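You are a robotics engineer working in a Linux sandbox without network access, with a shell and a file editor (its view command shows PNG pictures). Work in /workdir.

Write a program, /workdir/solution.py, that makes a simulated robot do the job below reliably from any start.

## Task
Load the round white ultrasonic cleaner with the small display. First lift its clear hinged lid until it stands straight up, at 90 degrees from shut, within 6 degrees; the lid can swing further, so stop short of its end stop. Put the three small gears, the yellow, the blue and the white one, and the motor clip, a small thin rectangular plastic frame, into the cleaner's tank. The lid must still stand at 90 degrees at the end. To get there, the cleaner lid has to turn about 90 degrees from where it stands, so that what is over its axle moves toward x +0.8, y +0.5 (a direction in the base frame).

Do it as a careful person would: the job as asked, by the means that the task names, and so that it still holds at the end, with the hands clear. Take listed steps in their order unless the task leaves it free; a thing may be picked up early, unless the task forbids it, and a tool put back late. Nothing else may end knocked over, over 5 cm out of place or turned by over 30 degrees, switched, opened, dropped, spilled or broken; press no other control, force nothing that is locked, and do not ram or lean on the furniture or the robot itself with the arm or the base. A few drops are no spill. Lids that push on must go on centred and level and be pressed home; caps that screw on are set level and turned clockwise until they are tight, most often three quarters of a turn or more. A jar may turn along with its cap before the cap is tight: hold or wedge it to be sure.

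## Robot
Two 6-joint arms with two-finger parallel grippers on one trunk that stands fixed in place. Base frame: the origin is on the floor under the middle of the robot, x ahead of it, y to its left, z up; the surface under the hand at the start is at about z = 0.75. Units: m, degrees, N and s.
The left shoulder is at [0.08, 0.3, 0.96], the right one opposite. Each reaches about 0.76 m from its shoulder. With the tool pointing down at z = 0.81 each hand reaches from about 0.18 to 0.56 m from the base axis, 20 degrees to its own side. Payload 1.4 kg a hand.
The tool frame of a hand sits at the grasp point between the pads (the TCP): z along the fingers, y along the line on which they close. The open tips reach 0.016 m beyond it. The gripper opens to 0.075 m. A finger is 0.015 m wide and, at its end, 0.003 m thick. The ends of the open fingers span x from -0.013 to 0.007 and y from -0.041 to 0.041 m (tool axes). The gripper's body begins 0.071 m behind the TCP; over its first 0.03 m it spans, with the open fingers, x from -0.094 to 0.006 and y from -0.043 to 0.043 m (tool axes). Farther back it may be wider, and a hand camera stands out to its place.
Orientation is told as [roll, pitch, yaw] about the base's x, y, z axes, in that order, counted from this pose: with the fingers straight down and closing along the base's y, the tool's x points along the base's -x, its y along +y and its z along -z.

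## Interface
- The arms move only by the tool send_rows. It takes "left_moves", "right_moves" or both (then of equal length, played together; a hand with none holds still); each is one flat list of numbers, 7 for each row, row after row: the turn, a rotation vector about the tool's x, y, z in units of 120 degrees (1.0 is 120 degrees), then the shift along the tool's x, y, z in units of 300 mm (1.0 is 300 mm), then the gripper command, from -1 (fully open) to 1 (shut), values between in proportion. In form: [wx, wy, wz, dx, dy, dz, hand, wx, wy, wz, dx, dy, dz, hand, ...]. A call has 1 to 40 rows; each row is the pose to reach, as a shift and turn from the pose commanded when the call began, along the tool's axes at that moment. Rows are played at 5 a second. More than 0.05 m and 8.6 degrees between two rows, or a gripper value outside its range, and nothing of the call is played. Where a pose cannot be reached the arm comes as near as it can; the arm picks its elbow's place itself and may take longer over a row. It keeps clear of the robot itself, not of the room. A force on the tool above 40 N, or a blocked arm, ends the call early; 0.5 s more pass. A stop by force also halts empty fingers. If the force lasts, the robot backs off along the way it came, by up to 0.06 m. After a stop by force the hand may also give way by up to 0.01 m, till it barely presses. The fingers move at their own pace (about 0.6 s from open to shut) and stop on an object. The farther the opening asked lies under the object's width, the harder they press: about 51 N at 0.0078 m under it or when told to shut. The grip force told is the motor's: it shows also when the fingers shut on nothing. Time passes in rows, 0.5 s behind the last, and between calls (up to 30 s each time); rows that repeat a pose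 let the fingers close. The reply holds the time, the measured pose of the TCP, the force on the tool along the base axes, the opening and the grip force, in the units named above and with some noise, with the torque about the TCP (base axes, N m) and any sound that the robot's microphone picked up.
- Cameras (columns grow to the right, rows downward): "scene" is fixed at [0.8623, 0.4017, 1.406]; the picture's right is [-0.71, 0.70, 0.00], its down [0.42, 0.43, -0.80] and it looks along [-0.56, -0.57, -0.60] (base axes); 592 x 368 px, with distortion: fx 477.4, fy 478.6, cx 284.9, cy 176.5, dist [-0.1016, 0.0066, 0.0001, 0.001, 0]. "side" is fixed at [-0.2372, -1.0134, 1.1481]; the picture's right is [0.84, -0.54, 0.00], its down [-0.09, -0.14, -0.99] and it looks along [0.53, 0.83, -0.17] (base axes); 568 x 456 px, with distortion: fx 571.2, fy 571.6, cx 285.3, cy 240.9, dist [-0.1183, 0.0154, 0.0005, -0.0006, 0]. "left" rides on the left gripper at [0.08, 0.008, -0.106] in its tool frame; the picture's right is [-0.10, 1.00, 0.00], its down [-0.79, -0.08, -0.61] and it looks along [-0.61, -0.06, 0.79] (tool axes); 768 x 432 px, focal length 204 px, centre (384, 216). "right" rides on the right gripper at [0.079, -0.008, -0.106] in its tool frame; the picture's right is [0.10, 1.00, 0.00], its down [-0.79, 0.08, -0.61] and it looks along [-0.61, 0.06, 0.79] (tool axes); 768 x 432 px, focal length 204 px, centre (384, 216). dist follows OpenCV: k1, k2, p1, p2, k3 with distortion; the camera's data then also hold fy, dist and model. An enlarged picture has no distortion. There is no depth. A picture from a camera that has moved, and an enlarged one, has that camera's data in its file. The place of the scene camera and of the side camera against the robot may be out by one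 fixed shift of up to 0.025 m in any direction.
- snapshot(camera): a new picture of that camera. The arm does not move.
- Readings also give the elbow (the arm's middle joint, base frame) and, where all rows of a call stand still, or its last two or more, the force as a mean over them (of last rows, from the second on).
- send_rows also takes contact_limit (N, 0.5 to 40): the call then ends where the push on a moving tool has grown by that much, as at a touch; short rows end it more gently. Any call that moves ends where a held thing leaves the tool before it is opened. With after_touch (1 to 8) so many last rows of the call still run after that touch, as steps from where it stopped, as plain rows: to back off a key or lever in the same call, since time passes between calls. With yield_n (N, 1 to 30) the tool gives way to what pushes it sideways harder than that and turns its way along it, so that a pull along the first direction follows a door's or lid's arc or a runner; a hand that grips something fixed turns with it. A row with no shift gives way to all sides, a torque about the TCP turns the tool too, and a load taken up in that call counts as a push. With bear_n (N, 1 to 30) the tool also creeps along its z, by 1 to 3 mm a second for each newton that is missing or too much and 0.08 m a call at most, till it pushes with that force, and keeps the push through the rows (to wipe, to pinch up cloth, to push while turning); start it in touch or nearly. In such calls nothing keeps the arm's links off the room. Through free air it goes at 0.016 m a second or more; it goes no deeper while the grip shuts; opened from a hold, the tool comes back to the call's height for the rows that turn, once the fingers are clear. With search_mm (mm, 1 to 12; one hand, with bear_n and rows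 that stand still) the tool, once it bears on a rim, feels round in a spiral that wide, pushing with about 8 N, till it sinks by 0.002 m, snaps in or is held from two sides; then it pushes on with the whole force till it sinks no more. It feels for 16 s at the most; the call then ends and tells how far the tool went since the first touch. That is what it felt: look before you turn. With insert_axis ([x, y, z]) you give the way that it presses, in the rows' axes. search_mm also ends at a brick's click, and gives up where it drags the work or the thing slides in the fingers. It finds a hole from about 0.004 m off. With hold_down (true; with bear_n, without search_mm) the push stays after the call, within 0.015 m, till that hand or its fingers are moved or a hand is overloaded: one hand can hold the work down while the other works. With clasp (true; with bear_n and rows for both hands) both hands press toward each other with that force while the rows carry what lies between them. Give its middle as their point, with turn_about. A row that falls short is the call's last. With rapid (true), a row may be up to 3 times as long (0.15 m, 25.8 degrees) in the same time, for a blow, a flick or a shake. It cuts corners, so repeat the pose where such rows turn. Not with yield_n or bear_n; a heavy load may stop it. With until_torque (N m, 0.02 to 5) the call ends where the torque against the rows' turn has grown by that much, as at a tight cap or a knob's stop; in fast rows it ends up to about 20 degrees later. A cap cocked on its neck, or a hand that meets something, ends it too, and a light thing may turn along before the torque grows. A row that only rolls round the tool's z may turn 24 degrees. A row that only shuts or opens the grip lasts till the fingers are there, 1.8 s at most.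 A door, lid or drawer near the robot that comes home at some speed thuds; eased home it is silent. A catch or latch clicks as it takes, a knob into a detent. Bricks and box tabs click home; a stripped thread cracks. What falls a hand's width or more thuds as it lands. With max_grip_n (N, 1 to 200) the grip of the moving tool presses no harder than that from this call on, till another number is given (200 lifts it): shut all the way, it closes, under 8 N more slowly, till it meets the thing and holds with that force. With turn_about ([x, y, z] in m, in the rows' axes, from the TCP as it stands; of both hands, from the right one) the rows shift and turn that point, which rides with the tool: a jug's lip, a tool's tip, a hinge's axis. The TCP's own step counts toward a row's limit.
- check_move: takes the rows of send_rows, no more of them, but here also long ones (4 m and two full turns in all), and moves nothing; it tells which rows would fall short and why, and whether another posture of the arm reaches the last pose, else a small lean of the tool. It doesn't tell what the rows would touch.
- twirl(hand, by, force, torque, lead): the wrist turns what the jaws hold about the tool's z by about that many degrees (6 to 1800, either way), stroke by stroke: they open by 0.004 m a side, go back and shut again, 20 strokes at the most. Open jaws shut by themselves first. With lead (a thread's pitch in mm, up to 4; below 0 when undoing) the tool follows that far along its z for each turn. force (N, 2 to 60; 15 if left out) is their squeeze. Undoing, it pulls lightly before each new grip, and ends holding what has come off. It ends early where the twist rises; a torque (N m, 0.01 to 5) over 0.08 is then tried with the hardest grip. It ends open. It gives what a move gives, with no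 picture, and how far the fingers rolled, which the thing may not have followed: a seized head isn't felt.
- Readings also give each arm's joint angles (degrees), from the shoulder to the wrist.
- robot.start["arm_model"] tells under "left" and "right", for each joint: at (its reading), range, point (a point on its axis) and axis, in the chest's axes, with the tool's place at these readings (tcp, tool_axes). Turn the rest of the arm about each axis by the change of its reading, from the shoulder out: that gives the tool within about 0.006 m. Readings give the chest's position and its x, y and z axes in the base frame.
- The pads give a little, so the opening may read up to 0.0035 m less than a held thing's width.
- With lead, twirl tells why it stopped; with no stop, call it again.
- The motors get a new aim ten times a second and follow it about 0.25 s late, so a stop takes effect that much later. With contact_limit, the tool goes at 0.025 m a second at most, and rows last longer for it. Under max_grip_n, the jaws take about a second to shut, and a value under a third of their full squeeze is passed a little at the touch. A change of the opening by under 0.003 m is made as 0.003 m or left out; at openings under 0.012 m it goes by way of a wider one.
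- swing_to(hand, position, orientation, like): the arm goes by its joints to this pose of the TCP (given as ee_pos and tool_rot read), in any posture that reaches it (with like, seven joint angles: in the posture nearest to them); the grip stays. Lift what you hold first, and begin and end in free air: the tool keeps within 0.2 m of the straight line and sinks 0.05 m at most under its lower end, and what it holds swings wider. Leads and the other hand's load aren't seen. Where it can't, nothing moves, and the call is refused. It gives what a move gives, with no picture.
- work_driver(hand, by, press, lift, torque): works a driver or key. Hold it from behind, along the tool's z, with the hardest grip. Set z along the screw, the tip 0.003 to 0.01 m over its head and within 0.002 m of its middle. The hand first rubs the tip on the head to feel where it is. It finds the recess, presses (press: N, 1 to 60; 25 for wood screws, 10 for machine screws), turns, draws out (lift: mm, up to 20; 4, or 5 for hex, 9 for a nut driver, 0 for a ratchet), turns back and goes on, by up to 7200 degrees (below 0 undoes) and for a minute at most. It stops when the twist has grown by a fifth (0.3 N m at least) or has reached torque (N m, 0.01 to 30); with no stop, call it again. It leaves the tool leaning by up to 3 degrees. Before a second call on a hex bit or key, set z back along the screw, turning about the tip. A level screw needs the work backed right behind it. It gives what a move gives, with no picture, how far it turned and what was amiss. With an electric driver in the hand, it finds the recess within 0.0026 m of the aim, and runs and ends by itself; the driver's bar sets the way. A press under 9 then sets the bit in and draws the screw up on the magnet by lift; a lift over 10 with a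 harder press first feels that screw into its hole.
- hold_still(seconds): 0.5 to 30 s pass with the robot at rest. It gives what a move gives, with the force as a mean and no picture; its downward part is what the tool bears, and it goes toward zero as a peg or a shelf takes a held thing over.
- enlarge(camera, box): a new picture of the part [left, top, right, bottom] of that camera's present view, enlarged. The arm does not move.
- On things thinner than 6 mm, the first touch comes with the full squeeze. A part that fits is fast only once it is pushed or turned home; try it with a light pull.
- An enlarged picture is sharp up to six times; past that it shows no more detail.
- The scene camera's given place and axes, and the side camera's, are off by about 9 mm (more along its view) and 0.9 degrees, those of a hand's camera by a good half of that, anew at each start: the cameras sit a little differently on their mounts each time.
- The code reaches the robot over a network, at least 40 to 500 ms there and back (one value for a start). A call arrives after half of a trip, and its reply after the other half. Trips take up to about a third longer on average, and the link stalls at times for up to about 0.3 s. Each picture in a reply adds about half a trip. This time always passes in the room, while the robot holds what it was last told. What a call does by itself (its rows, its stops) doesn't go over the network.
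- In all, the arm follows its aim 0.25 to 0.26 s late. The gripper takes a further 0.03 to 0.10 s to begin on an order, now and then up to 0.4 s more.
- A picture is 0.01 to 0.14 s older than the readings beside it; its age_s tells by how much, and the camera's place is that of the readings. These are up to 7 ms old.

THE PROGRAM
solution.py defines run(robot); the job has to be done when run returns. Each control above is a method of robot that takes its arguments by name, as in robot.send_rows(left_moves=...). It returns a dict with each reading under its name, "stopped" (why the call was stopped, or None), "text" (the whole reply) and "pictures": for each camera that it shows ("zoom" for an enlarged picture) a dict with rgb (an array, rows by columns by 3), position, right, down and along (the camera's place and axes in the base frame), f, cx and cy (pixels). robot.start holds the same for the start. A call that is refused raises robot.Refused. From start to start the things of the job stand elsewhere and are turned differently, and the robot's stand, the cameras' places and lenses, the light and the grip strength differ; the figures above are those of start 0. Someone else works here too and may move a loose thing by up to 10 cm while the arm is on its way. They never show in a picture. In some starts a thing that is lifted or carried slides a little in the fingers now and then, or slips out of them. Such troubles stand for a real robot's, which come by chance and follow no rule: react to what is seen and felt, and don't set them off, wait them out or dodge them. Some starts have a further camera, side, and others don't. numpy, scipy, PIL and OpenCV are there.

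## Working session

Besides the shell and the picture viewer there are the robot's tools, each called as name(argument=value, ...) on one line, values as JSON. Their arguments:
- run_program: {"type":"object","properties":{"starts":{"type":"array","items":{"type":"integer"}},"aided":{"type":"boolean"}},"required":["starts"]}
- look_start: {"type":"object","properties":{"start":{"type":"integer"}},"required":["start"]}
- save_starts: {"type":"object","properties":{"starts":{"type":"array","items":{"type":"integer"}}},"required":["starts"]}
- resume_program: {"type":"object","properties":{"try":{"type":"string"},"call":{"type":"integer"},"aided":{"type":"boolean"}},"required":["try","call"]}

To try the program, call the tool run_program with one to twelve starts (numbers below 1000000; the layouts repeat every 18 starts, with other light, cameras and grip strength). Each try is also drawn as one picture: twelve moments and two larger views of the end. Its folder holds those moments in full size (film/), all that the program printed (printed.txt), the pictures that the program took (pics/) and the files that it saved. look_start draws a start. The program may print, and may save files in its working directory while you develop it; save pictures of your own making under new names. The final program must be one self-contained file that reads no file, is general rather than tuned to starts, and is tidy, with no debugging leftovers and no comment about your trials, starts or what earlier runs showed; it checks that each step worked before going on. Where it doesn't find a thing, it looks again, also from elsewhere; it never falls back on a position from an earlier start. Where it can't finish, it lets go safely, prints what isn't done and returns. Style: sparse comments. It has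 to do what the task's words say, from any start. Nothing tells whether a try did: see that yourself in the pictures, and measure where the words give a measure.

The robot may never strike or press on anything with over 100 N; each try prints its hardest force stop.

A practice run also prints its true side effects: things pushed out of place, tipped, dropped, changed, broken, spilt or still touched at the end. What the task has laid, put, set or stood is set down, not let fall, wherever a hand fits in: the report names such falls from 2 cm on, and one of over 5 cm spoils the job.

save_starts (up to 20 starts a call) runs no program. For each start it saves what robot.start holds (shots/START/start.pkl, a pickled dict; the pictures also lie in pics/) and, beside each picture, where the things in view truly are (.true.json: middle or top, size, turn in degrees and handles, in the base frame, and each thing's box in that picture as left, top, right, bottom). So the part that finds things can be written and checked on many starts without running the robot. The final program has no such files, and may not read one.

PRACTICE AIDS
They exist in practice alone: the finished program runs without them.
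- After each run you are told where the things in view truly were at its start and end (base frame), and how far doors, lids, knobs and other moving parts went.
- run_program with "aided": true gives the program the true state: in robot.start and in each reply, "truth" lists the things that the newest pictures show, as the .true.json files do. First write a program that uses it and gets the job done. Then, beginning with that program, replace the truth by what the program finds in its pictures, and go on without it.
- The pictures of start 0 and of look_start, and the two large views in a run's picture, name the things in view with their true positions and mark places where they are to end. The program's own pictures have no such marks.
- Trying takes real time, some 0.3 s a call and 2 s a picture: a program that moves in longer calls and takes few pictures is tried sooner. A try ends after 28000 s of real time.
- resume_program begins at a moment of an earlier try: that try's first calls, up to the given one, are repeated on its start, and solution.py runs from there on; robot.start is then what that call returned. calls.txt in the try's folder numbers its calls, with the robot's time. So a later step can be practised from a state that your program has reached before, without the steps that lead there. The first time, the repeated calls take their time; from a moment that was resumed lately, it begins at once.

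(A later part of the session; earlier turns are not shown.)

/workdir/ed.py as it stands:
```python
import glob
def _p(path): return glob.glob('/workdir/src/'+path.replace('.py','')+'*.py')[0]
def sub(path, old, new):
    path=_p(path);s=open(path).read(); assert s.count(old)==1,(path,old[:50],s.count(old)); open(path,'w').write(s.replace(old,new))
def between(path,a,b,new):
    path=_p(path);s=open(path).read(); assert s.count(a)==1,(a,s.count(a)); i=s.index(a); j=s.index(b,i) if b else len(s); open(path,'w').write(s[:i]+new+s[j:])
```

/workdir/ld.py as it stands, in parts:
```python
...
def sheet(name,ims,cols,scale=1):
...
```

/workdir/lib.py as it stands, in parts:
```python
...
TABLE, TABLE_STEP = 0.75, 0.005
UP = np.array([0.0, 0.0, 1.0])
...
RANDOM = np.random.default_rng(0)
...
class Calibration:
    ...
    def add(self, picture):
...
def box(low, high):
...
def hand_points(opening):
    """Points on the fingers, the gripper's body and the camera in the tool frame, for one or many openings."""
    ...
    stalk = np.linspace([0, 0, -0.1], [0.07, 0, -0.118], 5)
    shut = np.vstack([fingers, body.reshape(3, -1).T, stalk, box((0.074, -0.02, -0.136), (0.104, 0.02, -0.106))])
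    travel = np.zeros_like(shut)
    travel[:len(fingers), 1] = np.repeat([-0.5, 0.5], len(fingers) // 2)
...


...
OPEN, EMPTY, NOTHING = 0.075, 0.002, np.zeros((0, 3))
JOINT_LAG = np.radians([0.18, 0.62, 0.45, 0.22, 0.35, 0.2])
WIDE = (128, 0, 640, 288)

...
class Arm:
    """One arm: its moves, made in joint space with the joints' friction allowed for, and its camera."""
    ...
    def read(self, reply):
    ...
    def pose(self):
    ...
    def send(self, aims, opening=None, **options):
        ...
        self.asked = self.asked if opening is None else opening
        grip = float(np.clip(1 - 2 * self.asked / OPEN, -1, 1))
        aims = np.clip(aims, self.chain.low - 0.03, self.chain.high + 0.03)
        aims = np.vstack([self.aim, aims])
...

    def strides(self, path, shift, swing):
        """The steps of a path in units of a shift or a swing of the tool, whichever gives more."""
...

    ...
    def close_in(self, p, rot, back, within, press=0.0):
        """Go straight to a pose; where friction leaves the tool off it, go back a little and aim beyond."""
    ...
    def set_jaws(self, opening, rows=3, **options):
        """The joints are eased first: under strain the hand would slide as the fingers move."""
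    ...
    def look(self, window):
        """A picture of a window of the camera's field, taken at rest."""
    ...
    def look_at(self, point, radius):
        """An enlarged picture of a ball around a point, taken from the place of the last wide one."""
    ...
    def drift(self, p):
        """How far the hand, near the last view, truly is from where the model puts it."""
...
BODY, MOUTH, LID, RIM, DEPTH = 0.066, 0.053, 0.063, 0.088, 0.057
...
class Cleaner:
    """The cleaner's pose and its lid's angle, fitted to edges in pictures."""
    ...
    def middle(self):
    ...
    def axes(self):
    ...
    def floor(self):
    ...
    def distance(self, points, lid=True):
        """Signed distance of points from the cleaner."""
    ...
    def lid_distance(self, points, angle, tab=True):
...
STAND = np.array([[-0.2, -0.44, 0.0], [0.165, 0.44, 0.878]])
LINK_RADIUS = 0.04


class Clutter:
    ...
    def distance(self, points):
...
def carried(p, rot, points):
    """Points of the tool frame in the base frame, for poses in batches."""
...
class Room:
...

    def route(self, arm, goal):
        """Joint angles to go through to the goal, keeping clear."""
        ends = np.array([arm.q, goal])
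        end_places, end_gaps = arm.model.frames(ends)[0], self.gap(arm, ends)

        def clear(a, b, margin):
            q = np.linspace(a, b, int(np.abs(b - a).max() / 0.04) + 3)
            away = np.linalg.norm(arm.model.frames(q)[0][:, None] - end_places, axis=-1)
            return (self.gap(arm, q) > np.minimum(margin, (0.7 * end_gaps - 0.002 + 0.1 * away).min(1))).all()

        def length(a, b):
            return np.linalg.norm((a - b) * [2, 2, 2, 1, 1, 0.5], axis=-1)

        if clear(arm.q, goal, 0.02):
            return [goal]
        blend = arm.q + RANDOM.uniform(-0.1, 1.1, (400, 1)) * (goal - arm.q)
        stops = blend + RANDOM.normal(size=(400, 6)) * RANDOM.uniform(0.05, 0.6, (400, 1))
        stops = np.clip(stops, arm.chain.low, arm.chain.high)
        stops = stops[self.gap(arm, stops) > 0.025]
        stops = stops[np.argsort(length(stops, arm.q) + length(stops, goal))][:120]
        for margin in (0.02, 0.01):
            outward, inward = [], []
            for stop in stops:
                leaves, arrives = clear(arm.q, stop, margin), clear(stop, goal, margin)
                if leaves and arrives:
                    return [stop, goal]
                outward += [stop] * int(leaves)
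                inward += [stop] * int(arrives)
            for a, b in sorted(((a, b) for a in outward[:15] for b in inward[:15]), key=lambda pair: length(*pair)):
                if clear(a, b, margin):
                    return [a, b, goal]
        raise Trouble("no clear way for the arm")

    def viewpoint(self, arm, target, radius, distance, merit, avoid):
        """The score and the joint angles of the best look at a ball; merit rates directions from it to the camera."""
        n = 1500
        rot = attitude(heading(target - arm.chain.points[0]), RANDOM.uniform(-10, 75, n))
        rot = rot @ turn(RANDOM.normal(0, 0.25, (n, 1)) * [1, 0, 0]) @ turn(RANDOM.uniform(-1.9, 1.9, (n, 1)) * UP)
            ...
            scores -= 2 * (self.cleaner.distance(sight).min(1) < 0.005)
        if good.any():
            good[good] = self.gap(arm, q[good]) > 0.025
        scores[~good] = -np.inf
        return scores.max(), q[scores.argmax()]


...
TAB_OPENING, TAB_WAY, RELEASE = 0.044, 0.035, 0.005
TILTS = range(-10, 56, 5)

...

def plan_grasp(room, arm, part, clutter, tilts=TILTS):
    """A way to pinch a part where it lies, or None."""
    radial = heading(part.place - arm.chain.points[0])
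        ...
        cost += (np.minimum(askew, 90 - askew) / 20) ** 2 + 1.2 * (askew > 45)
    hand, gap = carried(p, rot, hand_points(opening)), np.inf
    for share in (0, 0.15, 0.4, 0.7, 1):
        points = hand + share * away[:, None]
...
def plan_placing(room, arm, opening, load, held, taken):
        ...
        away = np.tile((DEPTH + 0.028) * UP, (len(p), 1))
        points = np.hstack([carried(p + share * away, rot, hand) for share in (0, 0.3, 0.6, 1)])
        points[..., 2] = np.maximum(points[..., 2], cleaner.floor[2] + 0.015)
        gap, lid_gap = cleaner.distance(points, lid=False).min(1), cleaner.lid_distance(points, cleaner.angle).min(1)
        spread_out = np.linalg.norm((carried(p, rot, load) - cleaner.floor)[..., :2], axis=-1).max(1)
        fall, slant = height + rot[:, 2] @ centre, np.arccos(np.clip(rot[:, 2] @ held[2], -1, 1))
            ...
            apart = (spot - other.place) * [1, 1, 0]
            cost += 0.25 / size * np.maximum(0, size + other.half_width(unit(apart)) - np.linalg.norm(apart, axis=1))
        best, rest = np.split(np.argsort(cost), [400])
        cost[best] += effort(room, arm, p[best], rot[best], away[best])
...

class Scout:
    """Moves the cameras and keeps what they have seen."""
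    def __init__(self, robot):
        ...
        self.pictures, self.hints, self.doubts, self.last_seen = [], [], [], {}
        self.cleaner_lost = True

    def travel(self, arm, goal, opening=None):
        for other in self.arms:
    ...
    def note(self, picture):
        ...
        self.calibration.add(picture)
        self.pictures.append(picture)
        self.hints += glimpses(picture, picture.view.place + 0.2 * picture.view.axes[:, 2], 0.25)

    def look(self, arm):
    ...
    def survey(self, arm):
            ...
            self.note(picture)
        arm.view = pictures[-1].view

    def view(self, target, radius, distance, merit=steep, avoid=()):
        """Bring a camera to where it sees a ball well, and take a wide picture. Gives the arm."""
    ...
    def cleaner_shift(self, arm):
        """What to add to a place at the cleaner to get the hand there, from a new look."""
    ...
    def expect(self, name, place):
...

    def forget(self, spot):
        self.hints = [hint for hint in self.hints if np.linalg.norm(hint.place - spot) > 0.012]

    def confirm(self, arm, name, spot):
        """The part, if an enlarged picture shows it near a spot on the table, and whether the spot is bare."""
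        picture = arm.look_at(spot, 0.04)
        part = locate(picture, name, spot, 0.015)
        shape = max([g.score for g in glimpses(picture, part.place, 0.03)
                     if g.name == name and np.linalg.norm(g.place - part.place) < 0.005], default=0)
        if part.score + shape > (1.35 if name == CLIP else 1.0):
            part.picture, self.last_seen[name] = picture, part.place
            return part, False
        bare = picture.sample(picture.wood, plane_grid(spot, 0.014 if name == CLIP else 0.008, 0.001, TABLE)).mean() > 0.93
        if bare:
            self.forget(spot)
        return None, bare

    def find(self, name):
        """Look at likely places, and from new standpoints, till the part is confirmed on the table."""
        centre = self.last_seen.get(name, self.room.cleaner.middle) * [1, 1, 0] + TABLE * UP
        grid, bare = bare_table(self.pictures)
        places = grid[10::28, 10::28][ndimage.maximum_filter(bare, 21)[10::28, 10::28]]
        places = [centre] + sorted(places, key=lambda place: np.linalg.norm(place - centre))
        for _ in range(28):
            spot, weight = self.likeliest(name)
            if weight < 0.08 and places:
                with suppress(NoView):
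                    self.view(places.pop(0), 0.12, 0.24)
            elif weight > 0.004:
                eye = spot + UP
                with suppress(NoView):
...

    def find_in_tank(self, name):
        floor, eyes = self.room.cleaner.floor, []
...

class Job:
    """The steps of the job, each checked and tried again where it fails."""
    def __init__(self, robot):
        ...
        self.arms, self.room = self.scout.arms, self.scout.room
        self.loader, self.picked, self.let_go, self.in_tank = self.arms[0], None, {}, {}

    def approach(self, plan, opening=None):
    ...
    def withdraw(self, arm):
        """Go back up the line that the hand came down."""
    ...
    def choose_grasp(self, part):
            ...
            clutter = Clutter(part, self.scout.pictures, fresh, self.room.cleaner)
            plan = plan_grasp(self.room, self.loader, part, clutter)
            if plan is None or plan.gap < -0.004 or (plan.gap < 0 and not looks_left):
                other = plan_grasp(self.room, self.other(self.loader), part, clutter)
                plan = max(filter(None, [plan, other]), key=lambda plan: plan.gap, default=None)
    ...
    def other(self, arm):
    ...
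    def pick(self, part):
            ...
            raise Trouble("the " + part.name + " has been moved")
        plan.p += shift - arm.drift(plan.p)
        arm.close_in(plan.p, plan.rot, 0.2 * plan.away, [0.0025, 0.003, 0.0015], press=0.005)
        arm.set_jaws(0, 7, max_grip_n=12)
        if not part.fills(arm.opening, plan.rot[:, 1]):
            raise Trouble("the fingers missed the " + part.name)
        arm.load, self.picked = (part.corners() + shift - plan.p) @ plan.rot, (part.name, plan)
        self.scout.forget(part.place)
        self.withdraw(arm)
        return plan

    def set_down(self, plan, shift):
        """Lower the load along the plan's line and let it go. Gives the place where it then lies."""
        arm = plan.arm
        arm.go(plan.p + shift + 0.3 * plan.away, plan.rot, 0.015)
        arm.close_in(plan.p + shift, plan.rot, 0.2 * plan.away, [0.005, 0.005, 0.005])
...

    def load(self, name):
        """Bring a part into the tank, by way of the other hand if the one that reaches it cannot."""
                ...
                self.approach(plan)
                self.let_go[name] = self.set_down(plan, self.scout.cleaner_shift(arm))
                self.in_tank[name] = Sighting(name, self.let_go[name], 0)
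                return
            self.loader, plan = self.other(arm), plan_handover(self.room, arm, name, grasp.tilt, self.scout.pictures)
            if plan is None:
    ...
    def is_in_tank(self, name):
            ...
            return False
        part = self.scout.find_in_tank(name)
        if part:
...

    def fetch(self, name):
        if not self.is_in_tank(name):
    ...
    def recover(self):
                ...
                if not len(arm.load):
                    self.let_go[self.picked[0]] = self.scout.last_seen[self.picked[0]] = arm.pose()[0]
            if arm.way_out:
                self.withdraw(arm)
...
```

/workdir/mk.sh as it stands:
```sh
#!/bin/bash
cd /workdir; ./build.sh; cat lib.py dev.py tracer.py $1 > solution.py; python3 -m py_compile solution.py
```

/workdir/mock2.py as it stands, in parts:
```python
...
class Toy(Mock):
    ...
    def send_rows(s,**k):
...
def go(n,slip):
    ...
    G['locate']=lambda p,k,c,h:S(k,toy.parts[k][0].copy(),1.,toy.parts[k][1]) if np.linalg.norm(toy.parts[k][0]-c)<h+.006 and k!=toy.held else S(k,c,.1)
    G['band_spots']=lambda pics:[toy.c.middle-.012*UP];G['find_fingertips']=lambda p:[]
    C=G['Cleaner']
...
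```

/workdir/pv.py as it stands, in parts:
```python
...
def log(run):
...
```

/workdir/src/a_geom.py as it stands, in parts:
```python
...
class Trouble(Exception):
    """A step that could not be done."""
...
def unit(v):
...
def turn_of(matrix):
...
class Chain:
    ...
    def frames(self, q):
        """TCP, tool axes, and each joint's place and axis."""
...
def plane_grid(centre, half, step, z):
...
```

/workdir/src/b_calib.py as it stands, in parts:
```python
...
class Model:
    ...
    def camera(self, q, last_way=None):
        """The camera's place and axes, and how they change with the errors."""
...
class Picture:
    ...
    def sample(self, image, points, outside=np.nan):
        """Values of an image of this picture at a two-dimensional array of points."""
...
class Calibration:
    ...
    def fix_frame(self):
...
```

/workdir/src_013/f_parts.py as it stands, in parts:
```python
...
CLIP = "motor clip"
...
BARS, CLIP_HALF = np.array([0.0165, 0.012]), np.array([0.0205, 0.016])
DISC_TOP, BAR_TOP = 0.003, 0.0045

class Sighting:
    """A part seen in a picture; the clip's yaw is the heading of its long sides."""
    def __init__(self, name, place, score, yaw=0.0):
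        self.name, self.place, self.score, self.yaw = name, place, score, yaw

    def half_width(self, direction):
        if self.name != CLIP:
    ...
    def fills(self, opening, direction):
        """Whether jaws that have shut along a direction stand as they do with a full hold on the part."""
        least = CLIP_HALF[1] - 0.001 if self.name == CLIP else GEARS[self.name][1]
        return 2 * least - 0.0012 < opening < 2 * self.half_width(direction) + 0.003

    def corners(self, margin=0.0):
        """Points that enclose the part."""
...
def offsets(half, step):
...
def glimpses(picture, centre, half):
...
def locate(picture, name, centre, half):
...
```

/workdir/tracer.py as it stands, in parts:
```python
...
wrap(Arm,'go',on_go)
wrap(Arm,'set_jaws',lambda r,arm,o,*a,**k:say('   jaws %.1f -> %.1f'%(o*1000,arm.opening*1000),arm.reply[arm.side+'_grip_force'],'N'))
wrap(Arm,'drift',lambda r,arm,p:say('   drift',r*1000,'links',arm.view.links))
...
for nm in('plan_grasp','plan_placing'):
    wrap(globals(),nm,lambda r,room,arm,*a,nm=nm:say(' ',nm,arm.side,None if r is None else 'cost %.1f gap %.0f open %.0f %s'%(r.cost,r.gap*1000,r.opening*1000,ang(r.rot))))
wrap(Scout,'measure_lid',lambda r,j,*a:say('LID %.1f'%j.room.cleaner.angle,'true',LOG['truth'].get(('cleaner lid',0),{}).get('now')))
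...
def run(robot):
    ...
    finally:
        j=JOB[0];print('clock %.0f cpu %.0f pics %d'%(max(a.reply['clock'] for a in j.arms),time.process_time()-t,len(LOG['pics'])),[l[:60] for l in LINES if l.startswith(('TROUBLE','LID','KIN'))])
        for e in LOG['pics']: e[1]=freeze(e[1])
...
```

View /workdir/v/a.png

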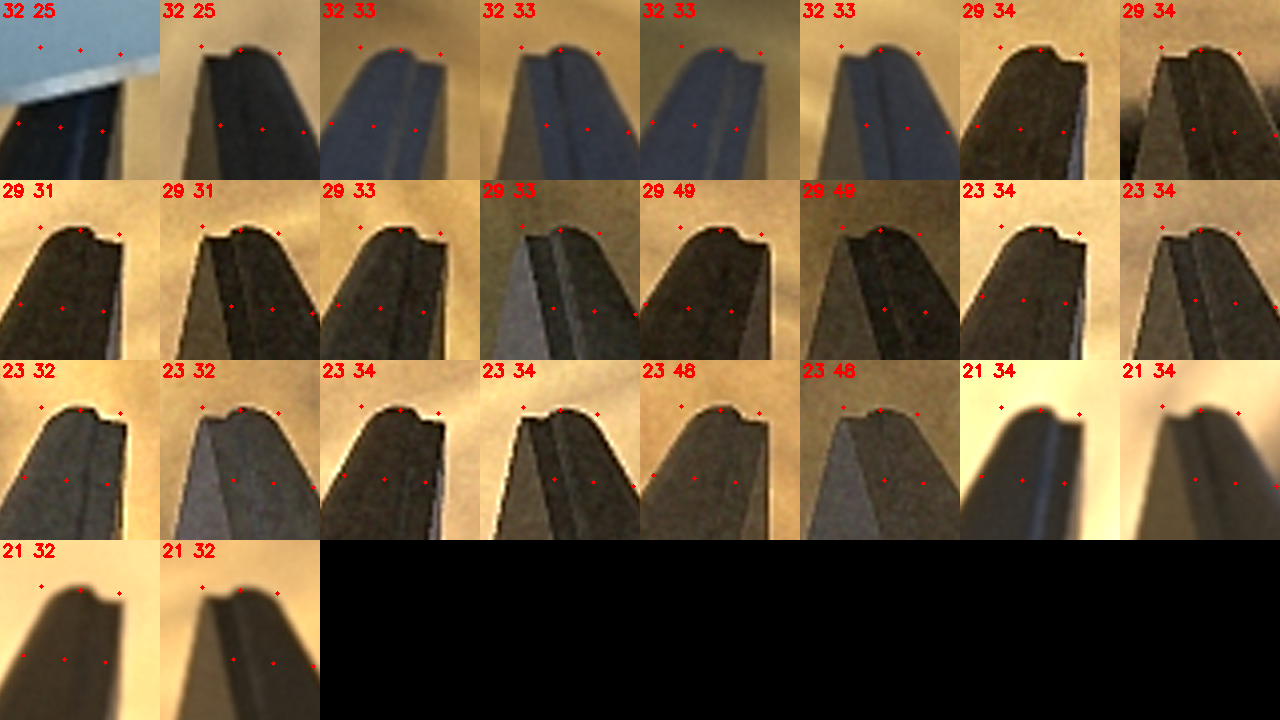

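```bash
cd /workdir && cat > an10.py <<'E'
import sys
from pv import *
def busy(p,floor):
    g=plane_grid(floor,0.05,0.0005,floor[2]+0.003)
    shade=p.sample(p.shade,g);seen=np.isfinite(shade)
    gx,gy=(np.nan_to_num(d) for d in np.gradient(shade))
    size=np.hypot(gx,gy);w=np.tanh(size/0.04)**2/(size**2+1e-9)*(size>0.015)
    a,b,c=(cv2.GaussianBlur(v*w,(0,0),4) for v in(gx*gx,gx*gy,gy*gy))
    return (a+c)/2-np.hypot((a-c)/2,b),g,seen
ims=[]
for run in sys.argv[1:]:
    L=log(run)
    for i,e in enumerate(L['pics']):
        if 'look_at<find_in_tank' in e[0] and i<60+40*(run[-2:]!='32'):
            p=e[1];c=Cleaner((0,0),0);c.pose,c.angle=e[2]
            m,g,seen=busy(p,c.floor)
            im=p.sample(p.rgb,g,0).astype(np.uint8).copy()
            for t,col in((0.08,(0,255,0)),(0.16,(255,0,0))):
                cs,_=cv2.findContours((m>t).astype(np.uint8),cv2.RETR_LIST,cv2.CHAIN_APPROX_NONE);cv2.drawContours(im,cs,-1,col,1)
            cv2.putText(im,run[-2:]+':%d'%i,(2,16),0,0.55,(255,0,0),2);ims.append(im)
sheet('a',ims[:42],7,1)
E
python3 an10.py 013_start32 013_start21 013_start23 013_start29
```

```text
(no output)
```

View /workdir/v/a.png

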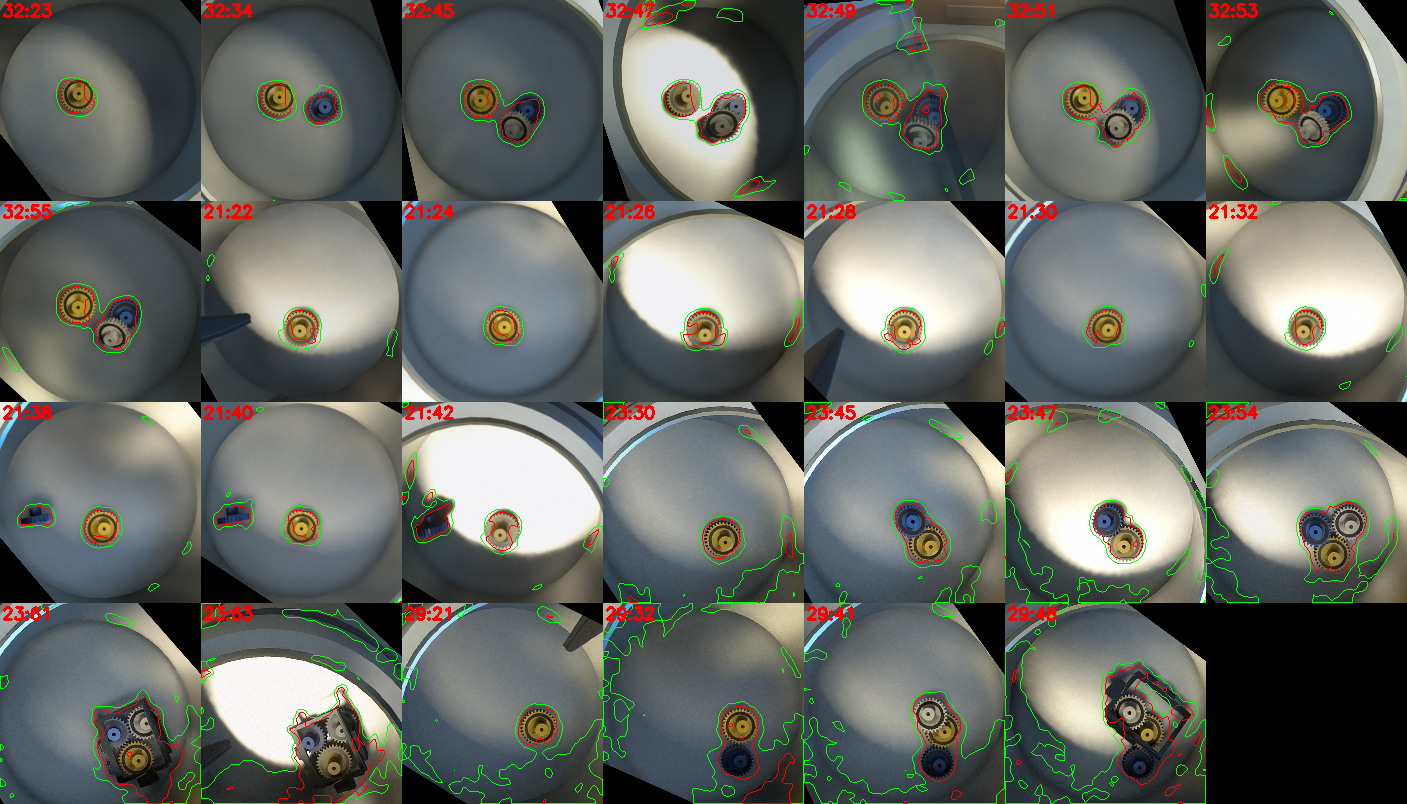

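```bash
cd /workdir && python3 - <<'E'
s=open('an10.py').read()
a=s.index('def busy');b=s.index('ims=[]')
s=s[:a]+'''def busy(p,floor):
    g=plane_grid(floor,0.05,0.0005,floor[2]+0.003)
    rgb=cv2.GaussianBlur(p.rgb.astype(np.float32),(0,0),1.2)
    rgb[p.hidden]=np.nan
    im=np.sqrt(p.sample(rgb,g)+10)
    gx,gy=np.gradient(im,axis=(0,1))
    power=(gx**2+gy**2).sum(2)
    w=np.nan_to_num(power/(power+20*np.nanmedian(power)+0.02)**2*1)
    w=np.nan_to_num(1/(power+20*np.nanmedian(power)+0.02))
    a,b,c=(cv2.GaussianBlur(np.nan_to_num(v.sum(2))*w,(0,0),4) for v in(gx*gx,gx*gy,gy*gy))
    print('%.4f'%np.nanmedian(power),end=' ')
    return (a+c)/2-np.hypot((a-c)/2,b),g,None
'''+s[b:].replace('(0.08,','(0.05,').replace('(0.16,','(0.1,')
open('an10.py','w').write(s)
E
python3 an10.py 013_start32 013_start21 013_start23 013_start29
```

```text
0.0070 0.0072 0.0046 0.0126 0.0116 0.0097 0.0116 0.0073 0.0095 0.0049 0.0107 0.0100 0.0076 0.0120 0.0092 0.0065 0.0046 0.0150 0.0167 0.0217 0.0244 0.0196 0.0186 0.0120 0.0142 0.0166 0.0316 
```

View /workdir/v/a.png

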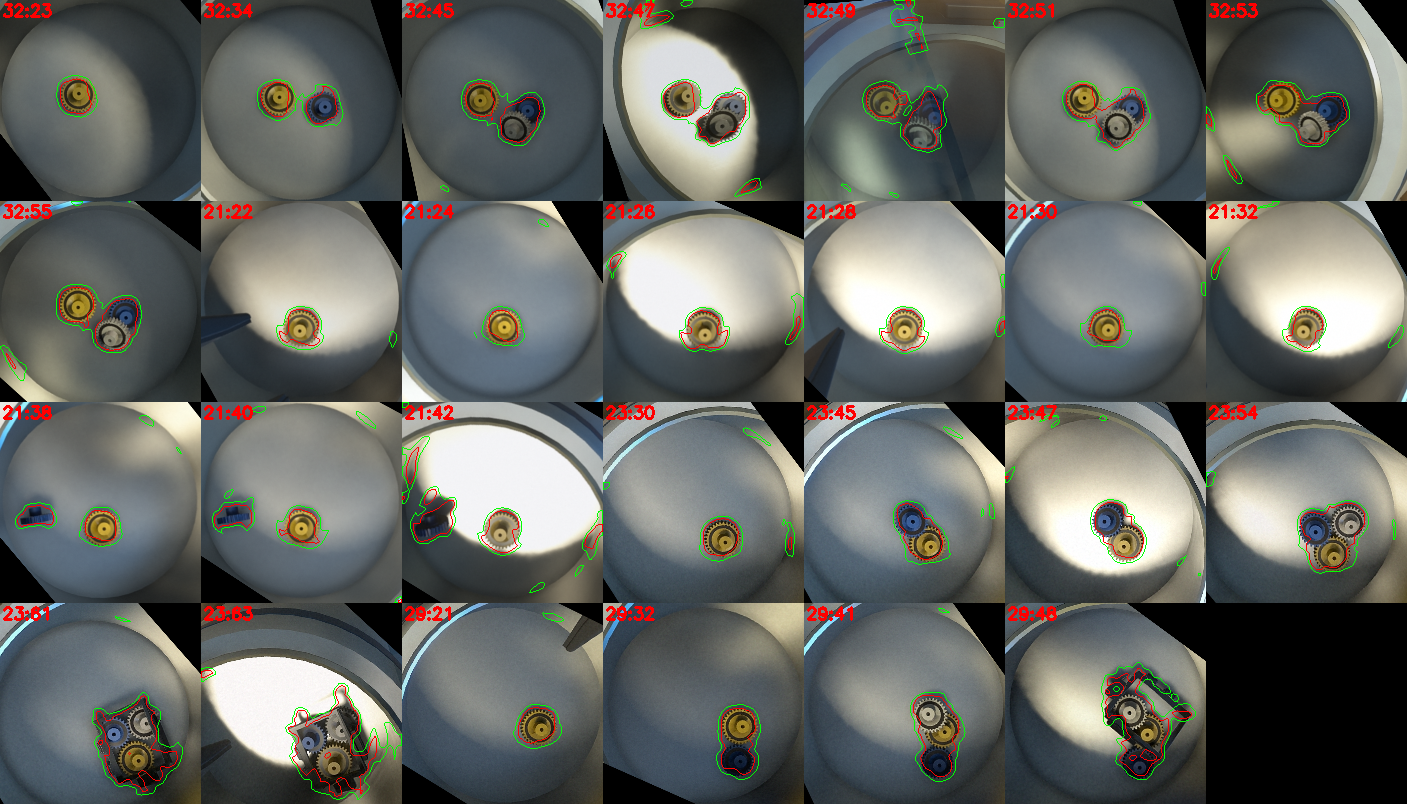

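```bash
cd /workdir && python3 - <<'E'
from ed import *
# hand points: denser camera
sub('c_hand','''    shut = np.vstack([fingers, body.reshape(3, -1).T, stalk, box((0.074, -0.02, -0.136), (0.104, 0.02, -0.106))])
''','''    camera = np.array(np.meshgrid([0.074, 0.104], [-0.02, 0, 0.02], [-0.136, -0.106]))
    shut = np.vstack([fingers, body.reshape(3, -1).T, stalk, camera.reshape(3, -1).T])
''')
# send
between('d_arm','        aims = np.clip(aims, self.chain.low','    def strides','''        aims = np.vstack([self.aim, np.clip(aims, self.chain.low - 0.03, self.chain.high + 0.03)])
        while (too_long := np.flatnonzero(self.strides(aims, 0.046, 0.14) > 1)).size:
            aims = np.insert(aims, too_long + 1, (aims[too_long] + aims[too_long + 1]) / 2, 0)
        for batch in np.split(aims[1:], range(40, len(aims) - 1, 40)):
            self.play(batch, **options)
        if np.abs(self.aim - self.q).max() > ASTRAY:
            self.play(np.tile(self.aim, (8, 1)))
        if np.abs(self.aim - self.q).max() > ASTRAY:
            self.aim, self.in_step = self.q.copy(), False
            raise Trouble("the arm did not follow")

    def play(self, aims, **options):
        p0, rot0, _, _ = self.chain.frames(self.aim)
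        p, rot, _, _ = self.chain.frames(aims)
        grip = np.full(len(p), np.clip(1 - 2 * self.asked / OPEN, -1, 1))
        rows = np.c_[np.degrees(turn_of(rot0.T @ rot)) / 120, (p - p0) @ rot0 / 0.3, grip]
        self.read(self.robot.send_rows(**{self.side + "_moves": rows.ravel().tolist()}, **options))
        self.aim = aims[-1]
        if self.reply["stopped"]:
            self.aim, self.in_step = self.q.copy(), False
            raise Trouble("the arm was stopped: " + self.reply["stopped"])
        if len(self.load) and self.opening < EMPTY:
            raise Trouble("the fingers have lost their hold")

''')
sub('d_arm','''        grip = float(np.clip(1 - 2 * self.asked / OPEN, -1, 1))
''','')
sub('d_arm','''WIDE = (128''','''ASTRAY = np.radians(4)
WIDE = (128''')
# route
between('g_room','    def route(self','    def viewpoint','''    def route(self, arm, goal):
        """Joint angles to go through to the goal, on a short way that keeps well clear."""
        ends = np.array([arm.q, goal])
        end_places, end_gaps = arm.model.frames(ends)[0], self.gap(arm, ends)
        end_gaps = end_gaps - 0.25 * np.abs(end_gaps) - 0.002

        def cost(a, b):
            q = np.linspace(a, b, int(np.abs(b - a).max() / 0.04) + 3)
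            away = np.linalg.norm(arm.model.frames(q)[0][:, None] - end_places, axis=-1)
            gaps = self.gap(arm, q)
            least = gaps[gaps < (end_gaps + 0.15 * away).min(1)].min(initial=BERTH)
            return length(a, b) + 20 * (1 - least / BERTH) ** 2 if least > 0.01 else np.inf

        def length(a, b):
            return np.linalg.norm((a - b) * [2, 2, 2, 1, 1, 0.5], axis=-1)

        ways = [(cost(arm.q, goal), [goal])]
        if ways[0][0] < length(arm.q, goal) + 0.2:
            return [goal]
        blend = arm.q + RANDOM.uniform(-0.1, 1.1, (400, 1)) * (goal - arm.q)
        stops = blend + RANDOM.normal(size=(400, 6)) * RANDOM.uniform(0.05, 0.6, (400, 1))
        stops = stops[self.gap(arm, stops) > BERTH]
        stops = stops[np.argsort(length(stops, arm.q) + length(stops, goal))][:120:3]
        raised = [end + size * np.array(way) for end in ends for size in (0.15, 0.3, 0.6) for way in RAISING]
        stops = np.clip(np.vstack([stops, raised]), arm.chain.low, arm.chain.high)
        outward, inward = np.array([(cost(arm.q, stop), cost(stop, goal)) for stop in stops]).T
        ways += [(total, [stop, goal]) for total, stop in zip(outward + inward, stops)]
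        least = outward[:, None] + length(stops[:, None], stops) + inward
        for i, j in zip(*np.unravel_index(np.argsort(least, None)[:150], least.shape)):
            if least[i, j] < min(total for total, _ in ways) - 0.2:
                ways.append((outward[i] + cost(stops[i], stops[j]) + inward[j], [stops[i], stops[j], goal]))
        total, way = min(ways, key=lambda offer: offer[0])
        if not np.isfinite(total):
            raise Trouble("no clear way for the arm")
        return way

''')
sub('g_room','''LINK_RADIUS = 0.04
''','''LINK_RADIUS, BERTH = 0.04, 0.045
RAISING = [(0, -1, 0, 0, 0, 0), (0, -0.7, -0.3, 1, 0, 0)]
''')
sub('g_room','''        if good.any():
            good[good] = self.gap(arm, q[good]) > 0.025
        scores[~good] = -np.inf
''','''        gaps = np.zeros(n)
        if good.any():
            gaps[good] = self.gap(arm, q[good])
        scores = np.where(gaps > 0.028, scores - 2 * np.maximum(0, 1 - gaps / BERTH), -np.inf)
''')
# placing
sub('h_plans','''        points = np.hstack([carried(p + share * away, rot, hand) for share in (0, 0.3, 0.6, 1)])
        points[..., 2] = np.maximum(points[..., 2], cleaner.floor[2] + 0.015)
        gap, lid_gap = cleaner.distance(points, lid=False).min(1), cleaner.lid_distance(points, cleaner.angle).min(1)
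''','''        gap = lid_gap = np.inf
        for share in (0, 0.3, 0.6, 1):
            points = np.maximum(carried(p + share * away, rot, hand), [-np.inf, -np.inf, cleaner.floor[2] + 0.015])
            gap = np.minimum(gap, cleaner.distance(points, lid=False).min(1))
            lid_gap = np.minimum(lid_gap, cleaner.lid_distance(points, cleaner.angle).min(1))
''')
sub('h_plans','''            cost += 0.25 / size * np.maximum(0, size + other.half_width(unit(apart)) - np.linalg.norm(apart, axis=1))
''','''            overlap = size + other.half_width(unit(apart)) + 0.002 - np.linalg.norm(apart, axis=1)
            cost += 0.006 / size ** 2 * np.maximum(0, overlap)
''')
sub('h_plans','TILTS = range(-10, 56, 5)','TILTS = range(-10, 51, 5)')
sub('h_plans','''def plan_grasp(room, arm, part, clutter, tilts=TILTS):
    """A way to pinch a part where it lies, or None."""''','''def plan_grasp(room, arm, part, clutter, tilts=TILTS, failed=()):
    """A way to pinch a part where it lies, if possible unlike the plans that failed, or None."""''')
sub('h_plans','''    hand, gap = carried(p, rot, hand_points(opening)), np.inf
''','''    for plan in failed:
        cost += 0.5 * np.exp(-(np.linalg.norm(turn_of(plan.rot.T @ rot), axis=1) / 0.5) ** 2)
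    hand, gap = carried(p, rot, hand_points(opening)), np.inf
''')
# parts
sub('f_parts','''        self.name, self.place, self.score, self.yaw = name, place, score, yaw
''','''        self.name, self.place, self.score, self.yaw = name, place, score, yaw
        self.picture, self.tumbled = None, False
''')
sub('f_parts','''        return 2 * least - 0.0012 < opening <''','''        return (0.004 if self.tumbled else 2 * least - 0.0012) < opening <''')
open('src/f_parts.py','a').write('''

def covering(picture, floor):
    """A grid on the tank's floor, and where edges that run more than one way show that something lies on it."""
    grid = plane_grid(floor, 0.05, TANK_STEP, floor[2] + DISC_TOP)
    rgb = cv2.GaussianBlur(picture.rgb.astype(np.float32), (0, 0), 1.2)
    rgb[picture.hidden] = np.nan
    dx, dy = np.gradient(np.sqrt(picture.sample(rgb, grid) + 10), axis=(0, 1))
    power = (dx ** 2 + dy ** 2).sum(2)
    full = power + 20 * np.median(np.nan_to_num(power, nan=0.01)) + 0.02
    xx, xy, yy = (cv2.GaussianBlur(np.nan_to_num(v.sum(2) / full), (0, 0), 4) for v in (dx * dx, dx * dy, dy * dy))
    covered = (xx + yy) / 2 - np.hypot((xx - yy) / 2, xy) > 0.07
    return grid, covered & (np.linalg.norm((grid - floor)[..., :2], axis=-1) < 0.048)


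def patches(mask):
    """What is left of a mask on the tank's floor without its thin pieces."""
    return ndimage.binary_opening(mask, np.linalg.norm(offsets(0.003, TANK_STEP), axis=-1) < 0.0031)
''')
sub('f_parts','DISC_TOP, BAR_TOP = 0.003, 0.0045','DISC_TOP, BAR_TOP, TANK_STEP = 0.003, 0.0045, 0.0005')
# scout
sub('i_job','''        self.cleaner_lost = True

    def travel''','''        self.cleaner_lost, self.fallen, self.around_load = True, set(), np.False_

    def travel''')
sub('i_job','''        self.pictures.append(picture)
        self.hints += glimpses(picture, picture.view.place + 0.2 * picture.view.axes[:, 2], 0.25)
''','''        for hint in glimpses(picture, picture.view.place + 0.2 * picture.view.axes[:, 2], 0.25):
            hint.score += 0.3 * self.has_landed(hint)
            self.hints.append(hint)
        self.pictures.append(picture)

    def has_landed(self, hint):
        """Whether this may be a part that has fallen, lying where earlier pictures show bare table."""
        spot = plane_grid(hint.place, 0.004, 0.002, TABLE)
        return hint.name in self.fallen and sum(p.sample(p.wood, spot).min() > 0.9 for p in self.pictures) >= 2
''')
sub('i_job','''        arm.view = pictures[-1].view
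''','''        self.calibration.fix_frame()
        arm.view = pictures[-1].view
''')
between('i_job','    def forget(self','    def find(self','''    def forget(self, spot):
        self.hints = [hint for hint in self.hints if np.linalg.norm(hint.place - spot) > 0.012]

    def unsettle(self, part):
        """Drop what is known of a part that is about to be touched."""
        self.forget(part.place)
        self.doubts = [doubt for doubt in self.doubts if doubt[0] != part.name]

    def confirm(self, arm, name, spot):
        """The part, if an enlarged picture shows it near a spot on the table, and whether the spot is bare."""
        picture = arm.look_at(spot, 0.045 if name == CLIP else 0.04)
        shapes = [shape for shape in glimpses(picture, spot, 0.045) if shape.name == name]
        shapes = sorted((s for s in shapes if np.linalg.norm(s.place - spot) < 0.025), key=lambda s: -s.score)
        for centre, half in [(spot, 0.015)] + [(shape.place, 0.006) for shape in shapes[:1]]:
            part = locate(picture, name, centre, half)
            shape = max([s.score for s in shapes if np.linalg.norm(s.place - part.place) < 0.005], default=0)
            if part.score + shape > (1.35 if name == CLIP else 1.0):
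                break
        else:
            part = next(filter(self.has_landed, shapes), None)
        if part:
            part.picture, self.last_seen[name] = picture, part.place
            part.tumbled = name in self.fallen and (part in shapes or part.score < 0.5)
            return part, False
        bare = picture.sample(picture.wood, plane_grid(spot, 0.014 if name == CLIP else 0.008, 0.001, TABLE)).mean() > 0.93
        if bare:
            self.forget(spot)
        return None, bare

''')
between('i_job','    def find_in_tank','class Job','''    def find_in_tank(self, let_go):
        """Where something new lies in the tank; for a part let go in it, anything right below counts."""
        cleaner, eyes = self.room.cleaner, []
        inside = np.linalg.norm((let_go - cleaner.middle)[:2]) < MOUTH and let_go[2] < cleaner.middle[2] + 0.04
        for _ in range(2):
            picture = self.view(cleaner.floor, 0.05, 0.22, overhead, eyes).look_at(cleaner.floor, 0.055)
            eyes.append(picture.view.place)
            grid, covered = covering(picture, cleaner.floor)
            below = inside & (np.linalg.norm((grid - let_go)[..., :2], axis=-1) < 0.015)
            for new in (patches(covered & ~self.around_load), patches(covered & below)):
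                if new.sum() * TANK_STEP ** 2 > 50e-6:
                    self.around_load |= ndimage.binary_dilation(patches(covered), iterations=4)
                    return grid[new].mean(0)
        return None


''')
sub('i_job','''class Scout:''','''def overhead(toward):
    return 6 * (toward[:, 2] - 1)


class Scout:''')
sub('i_job','''self.loader, self.picked, self.let_go, self.in_tank = self.arms[0], None, {}, {}
''','''self.loader, self.picked, self.missed, self.let_go, self.in_tank = self.arms[0], None, [], {}, {}
''')
sub('i_job','plan = plan_grasp(self.room, self.loader, part, clutter)','plan = plan_grasp(self.room, self.loader, part, clutter, failed=self.missed)')
sub('i_job','other = plan_grasp(self.room, self.other(self.loader), part, clutter)','other = plan_grasp(self.room, self.other(self.loader), part, clutter, failed=self.missed)')
between('i_job','        plan.p += shift - arm.drift','    def set_down','''        plan.p += shift - arm.drift(plan.p)
        self.scout.unsettle(part)
        self.missed.append(plan)
        arm.close_in(plan.p, plan.rot, 0.2 * plan.away, [0.0025, 0.003, 0.0015], press=0.005)
        arm.set_jaws(0, 7, max_grip_n=12)
        if not part.fills(arm.opening, plan.rot[:, 1]):
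            self.withdraw(arm)
            self.scout.look(arm)
            raise Trouble("the fingers missed the " + part.name)
        arm.load, self.picked, self.missed = (part.corners() + shift - plan.p) @ plan.rot, (part.name, plan), []
        self.withdraw(arm)
        return plan

''')
sub('i_job','''                self.let_go[name] = self.set_down(plan, self.scout.cleaner_shift(arm))
                self.in_tank[name] = Sighting(name, self.let_go[name], 0)
                return
''','''                return self.set_down(name, plan, self.scout.cleaner_shift(arm))
''')
between('i_job','    def set_down','    def load(self','''    def set_down(self, name, plan, shift):
        """Lower the load along the plan's line and let it go."""
        arm = plan.arm
        arm.go(plan.p + shift + 0.3 * plan.away, plan.rot, 0.015)
        arm.close_in(plan.p + shift, plan.rot, 0.2 * plan.away, [0.005, 0.005, 0.005])
        self.let_go[name], arm.load = plan.p + plan.rot @ arm.load.mean(0), NOTHING
        self.withdraw(arm)

    def lay_on_table(self, name, plan):
        plan.opening = plan.arm.opening + RELEASE
        self.approach(plan)
        self.set_down(name, plan, 0.001 * UP)
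        self.scout.expect(name, self.let_go.pop(name))

''')
between('i_job','        part = self.scout.find_in_tank(name)','    def fetch','''        place = self.scout.find_in_tank(self.let_go[name])
        if place is not None:
            self.in_tank[name] = Sighting(name, place, 0)
        return place is not None

''')
sub('i_job','''                    self.let_go[self.picked[0]] = self.scout.last_seen[self.picked[0]] = arm.pose()[0]
''','''                    name = self.picked[0]
                    self.let_go[name] = self.scout.last_seen[name] = arm.pose()[0]
                    self.scout.fallen.add(name)
''')
E
python3 - <<'E'
s=open('/workdir/tracer.py').read()
s=s.replace("wrap(Arm,'set_jaws'","""LOG['moves']=[]
_play=Arm.play
def play(arm,aims,**k):
    q0,a0=arm.q.copy(),arm.aim.copy()
    try: _play(arm,aims,**k)
    finally:
        LOG['moves'].append((arm.side,callers(),q0,a0,np.array(aims),arm.q.copy(),arm.reply['clock'],arm.opening,arm.reply[arm.side+'_ft_force'],len(LINES)))
        if np.abs(aims[-1]-arm.q).max()>np.radians(2.8) and not arm.reply['stopped']: say('  LAG',len(aims),np.degrees(aims[-1]-arm.q),'q',np.degrees(arm.q),arm.reply['text'][:300].replace('\\n',' | '))
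Arm.play=play
wrap(Scout,'find_in_tank',lambda r,j,p:say('  tank#%d'%(len(LOG['pics'])-1),'let go',(p-j.room.cleaner.floor)*1000,'new',None if r is None else (r-j.room.cleaner.floor)[:2]*1000))
wrap(Arm,'set_jaws'""")
s=s.replace("[l[:60] for l in LINES if l.startswith(('TROUBLE','LID','KIN'))])","'mb',__import__('resource').getrusage(0).ru_maxrss//1024,[l[:48].replace('TROUBLE ','') for l in LINES if l.startswith(('TROUBLE','LID','KIN'))][:12])")
open('/workdir/tracer.py','w').write(s)
s=open('/workdir/mock2.py').read()
s=s.replace("    G['band_spots']=","""    def covering(p,floor):
        g=plane_grid(floor,.05,.0005,floor[2]);return g,np.any([np.linalg.norm(g-at,axis=-1)<.009 for at,_ in toy.parts.values()],0)
    G['covering']=covering
    G['band_spots']=""")
open('/workdir/mock2.py','w').write(s)
E
./mk.sh; time python3 mock2.py 0:1 14
```

```text
Traceback (most recent call last):
  File "solution.py", line 1780, in run
    try: _run(robot)
         ~~~~^^^^^^^
  File "solution.py", line 1700, in run
    for step, trouble in Job(robot).run().items():
                         ~~~~~~~~~~~~~~^^
  File "solution.py", line 1691, in run
    undone = {"loading the " + name: self.attempt(self.fetch, name) for name in PARTS}
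                                     ~~~~~~~~~~~~^^^^^^^^^^^^^^^^^^
  File "solution.py", line 1677, in attempt
    return step(*arguments)
  File "solution.py", line 1648, in fetch
    self.load(name)
    ~~~~~~~~~^^^^^^
  File "solution.py", line 1625, in load
    grasp = self.pick(self.scout.find(name))
  File "solution.py", line 1585, in pick
    plan = self.choose_grasp(part)
  File "solution.py", line 1567, in choose_grasp
    plan = plan_grasp(self.room, self.loader, part, clutter, failed=self.missed)
  File "solution.py", line 1722, in new
    r=old(*a,**k);after(r,*a,**k);return r
                  ~~~~~^^^^^^^^^^
TypeError: <lambda>() got an unexpected keyword argument 'failed'

clock 43 cpu 18 pics 17 mb 323 ['KIN right 89.9', 'LID 90.0 true -0.0']
0 lid 89.9
Traceback (most recent call last):
  File "solution.py", line 1780, in run
    try: _run(robot)
         ~~~~^^^^^^^
  File "solution.py", line 1700, in run
    for step, trouble in Job(robot).run().items():
                         ~~~~~~~~~~~~~~^^
  File "solution.py", line 1691, in run
    undone = {"loading the " + name: self.attempt(self.fetch, name) for name in PARTS}
                                     ~~~~~~~~~~~~^^^^^^^^^^^^^^^^^^
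  File "solution.py", line 1677, in attempt
    return step(*arguments)
  File "solution.py", line 1648, in fetch
    self.load(name)
    ~~~~~~~~~^^^^^^
  File "solution.py", line 1625, in load
    grasp = self.pick(self.scout.find(name))
  File "solution.py", line 1585, in pick
    plan = self.choose_grasp(part)
  File "solution.py", line 1567, in choose_grasp
    plan = plan_grasp(self.room, self.loader, part, clutter, failed=self.missed)
  File "solution.py", line 1722, in new
    r=old(*a,**k);after(r,*a,**k);return r
                  ~~~~~^^^^^^^^^^
TypeError: <lambda>() got an unexpected keyword argument 'failed'

clock 44 cpu 17 pics 17 mb 383 ['KIN right 90.0', 'LID 90.0 true -0.0']
14 lid 89.8
real	0m51.803s
user	0m31.312s
sys	0m4.913s
```

```bash
cd /workdir && sed -i 's/lambda r,room,arm,\*a,nm=nm:/lambda r,room,arm,*a,nm=nm,**k:/' tracer.py && ./mk.sh && (time python3 mock2.py 0:1 > /tmp/m0.txt 2>&1 & python3 mock2.py 14; wait; cat /tmp/m0.txt)
```

```text
mock: set yellow gear inside True drop 10
mock: set blue gear inside True drop 12
mock: set white gear inside True drop 11
mock: set motor clip inside True drop 17
clock 172 cpu 66 pics 53 mb 431 ['KIN right 90.0', 'LID 90.0 true -0.0', 'LID 90.0 true -0.0']
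14 lid 89.8
mock: slip yellow gear
mock: set yellow gear inside True drop 12
mock: set blue gear inside True drop 13
mock: set white gear inside True drop 13
mock: set motor clip inside True drop 13
clock 156 cpu 59 pics 49 mb 409 ['KIN right 89.9', 'LID 90.0 true -0.0', 'arm was stopped: held thing left tool pl', 'LID 90.0 true -0.0']
0 lid 89.9
real	1m9.238s
user	0m57.605s
sys	0m2.909s
```

```bash
cd /workdir && cat > memlog.sh <<'E'
while true; do echo $(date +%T) $(free -m | awk '/Mem/{print $3}') $(ps -eo rss,pcpu,comm | awk '$3~/python/{printf "%d/%d ", $1/1024,$2}'); sleep 20; done
E
nohup bash memlog.sh > /tmp/mem.log 2>&1 &
```

```text
(no output)
```

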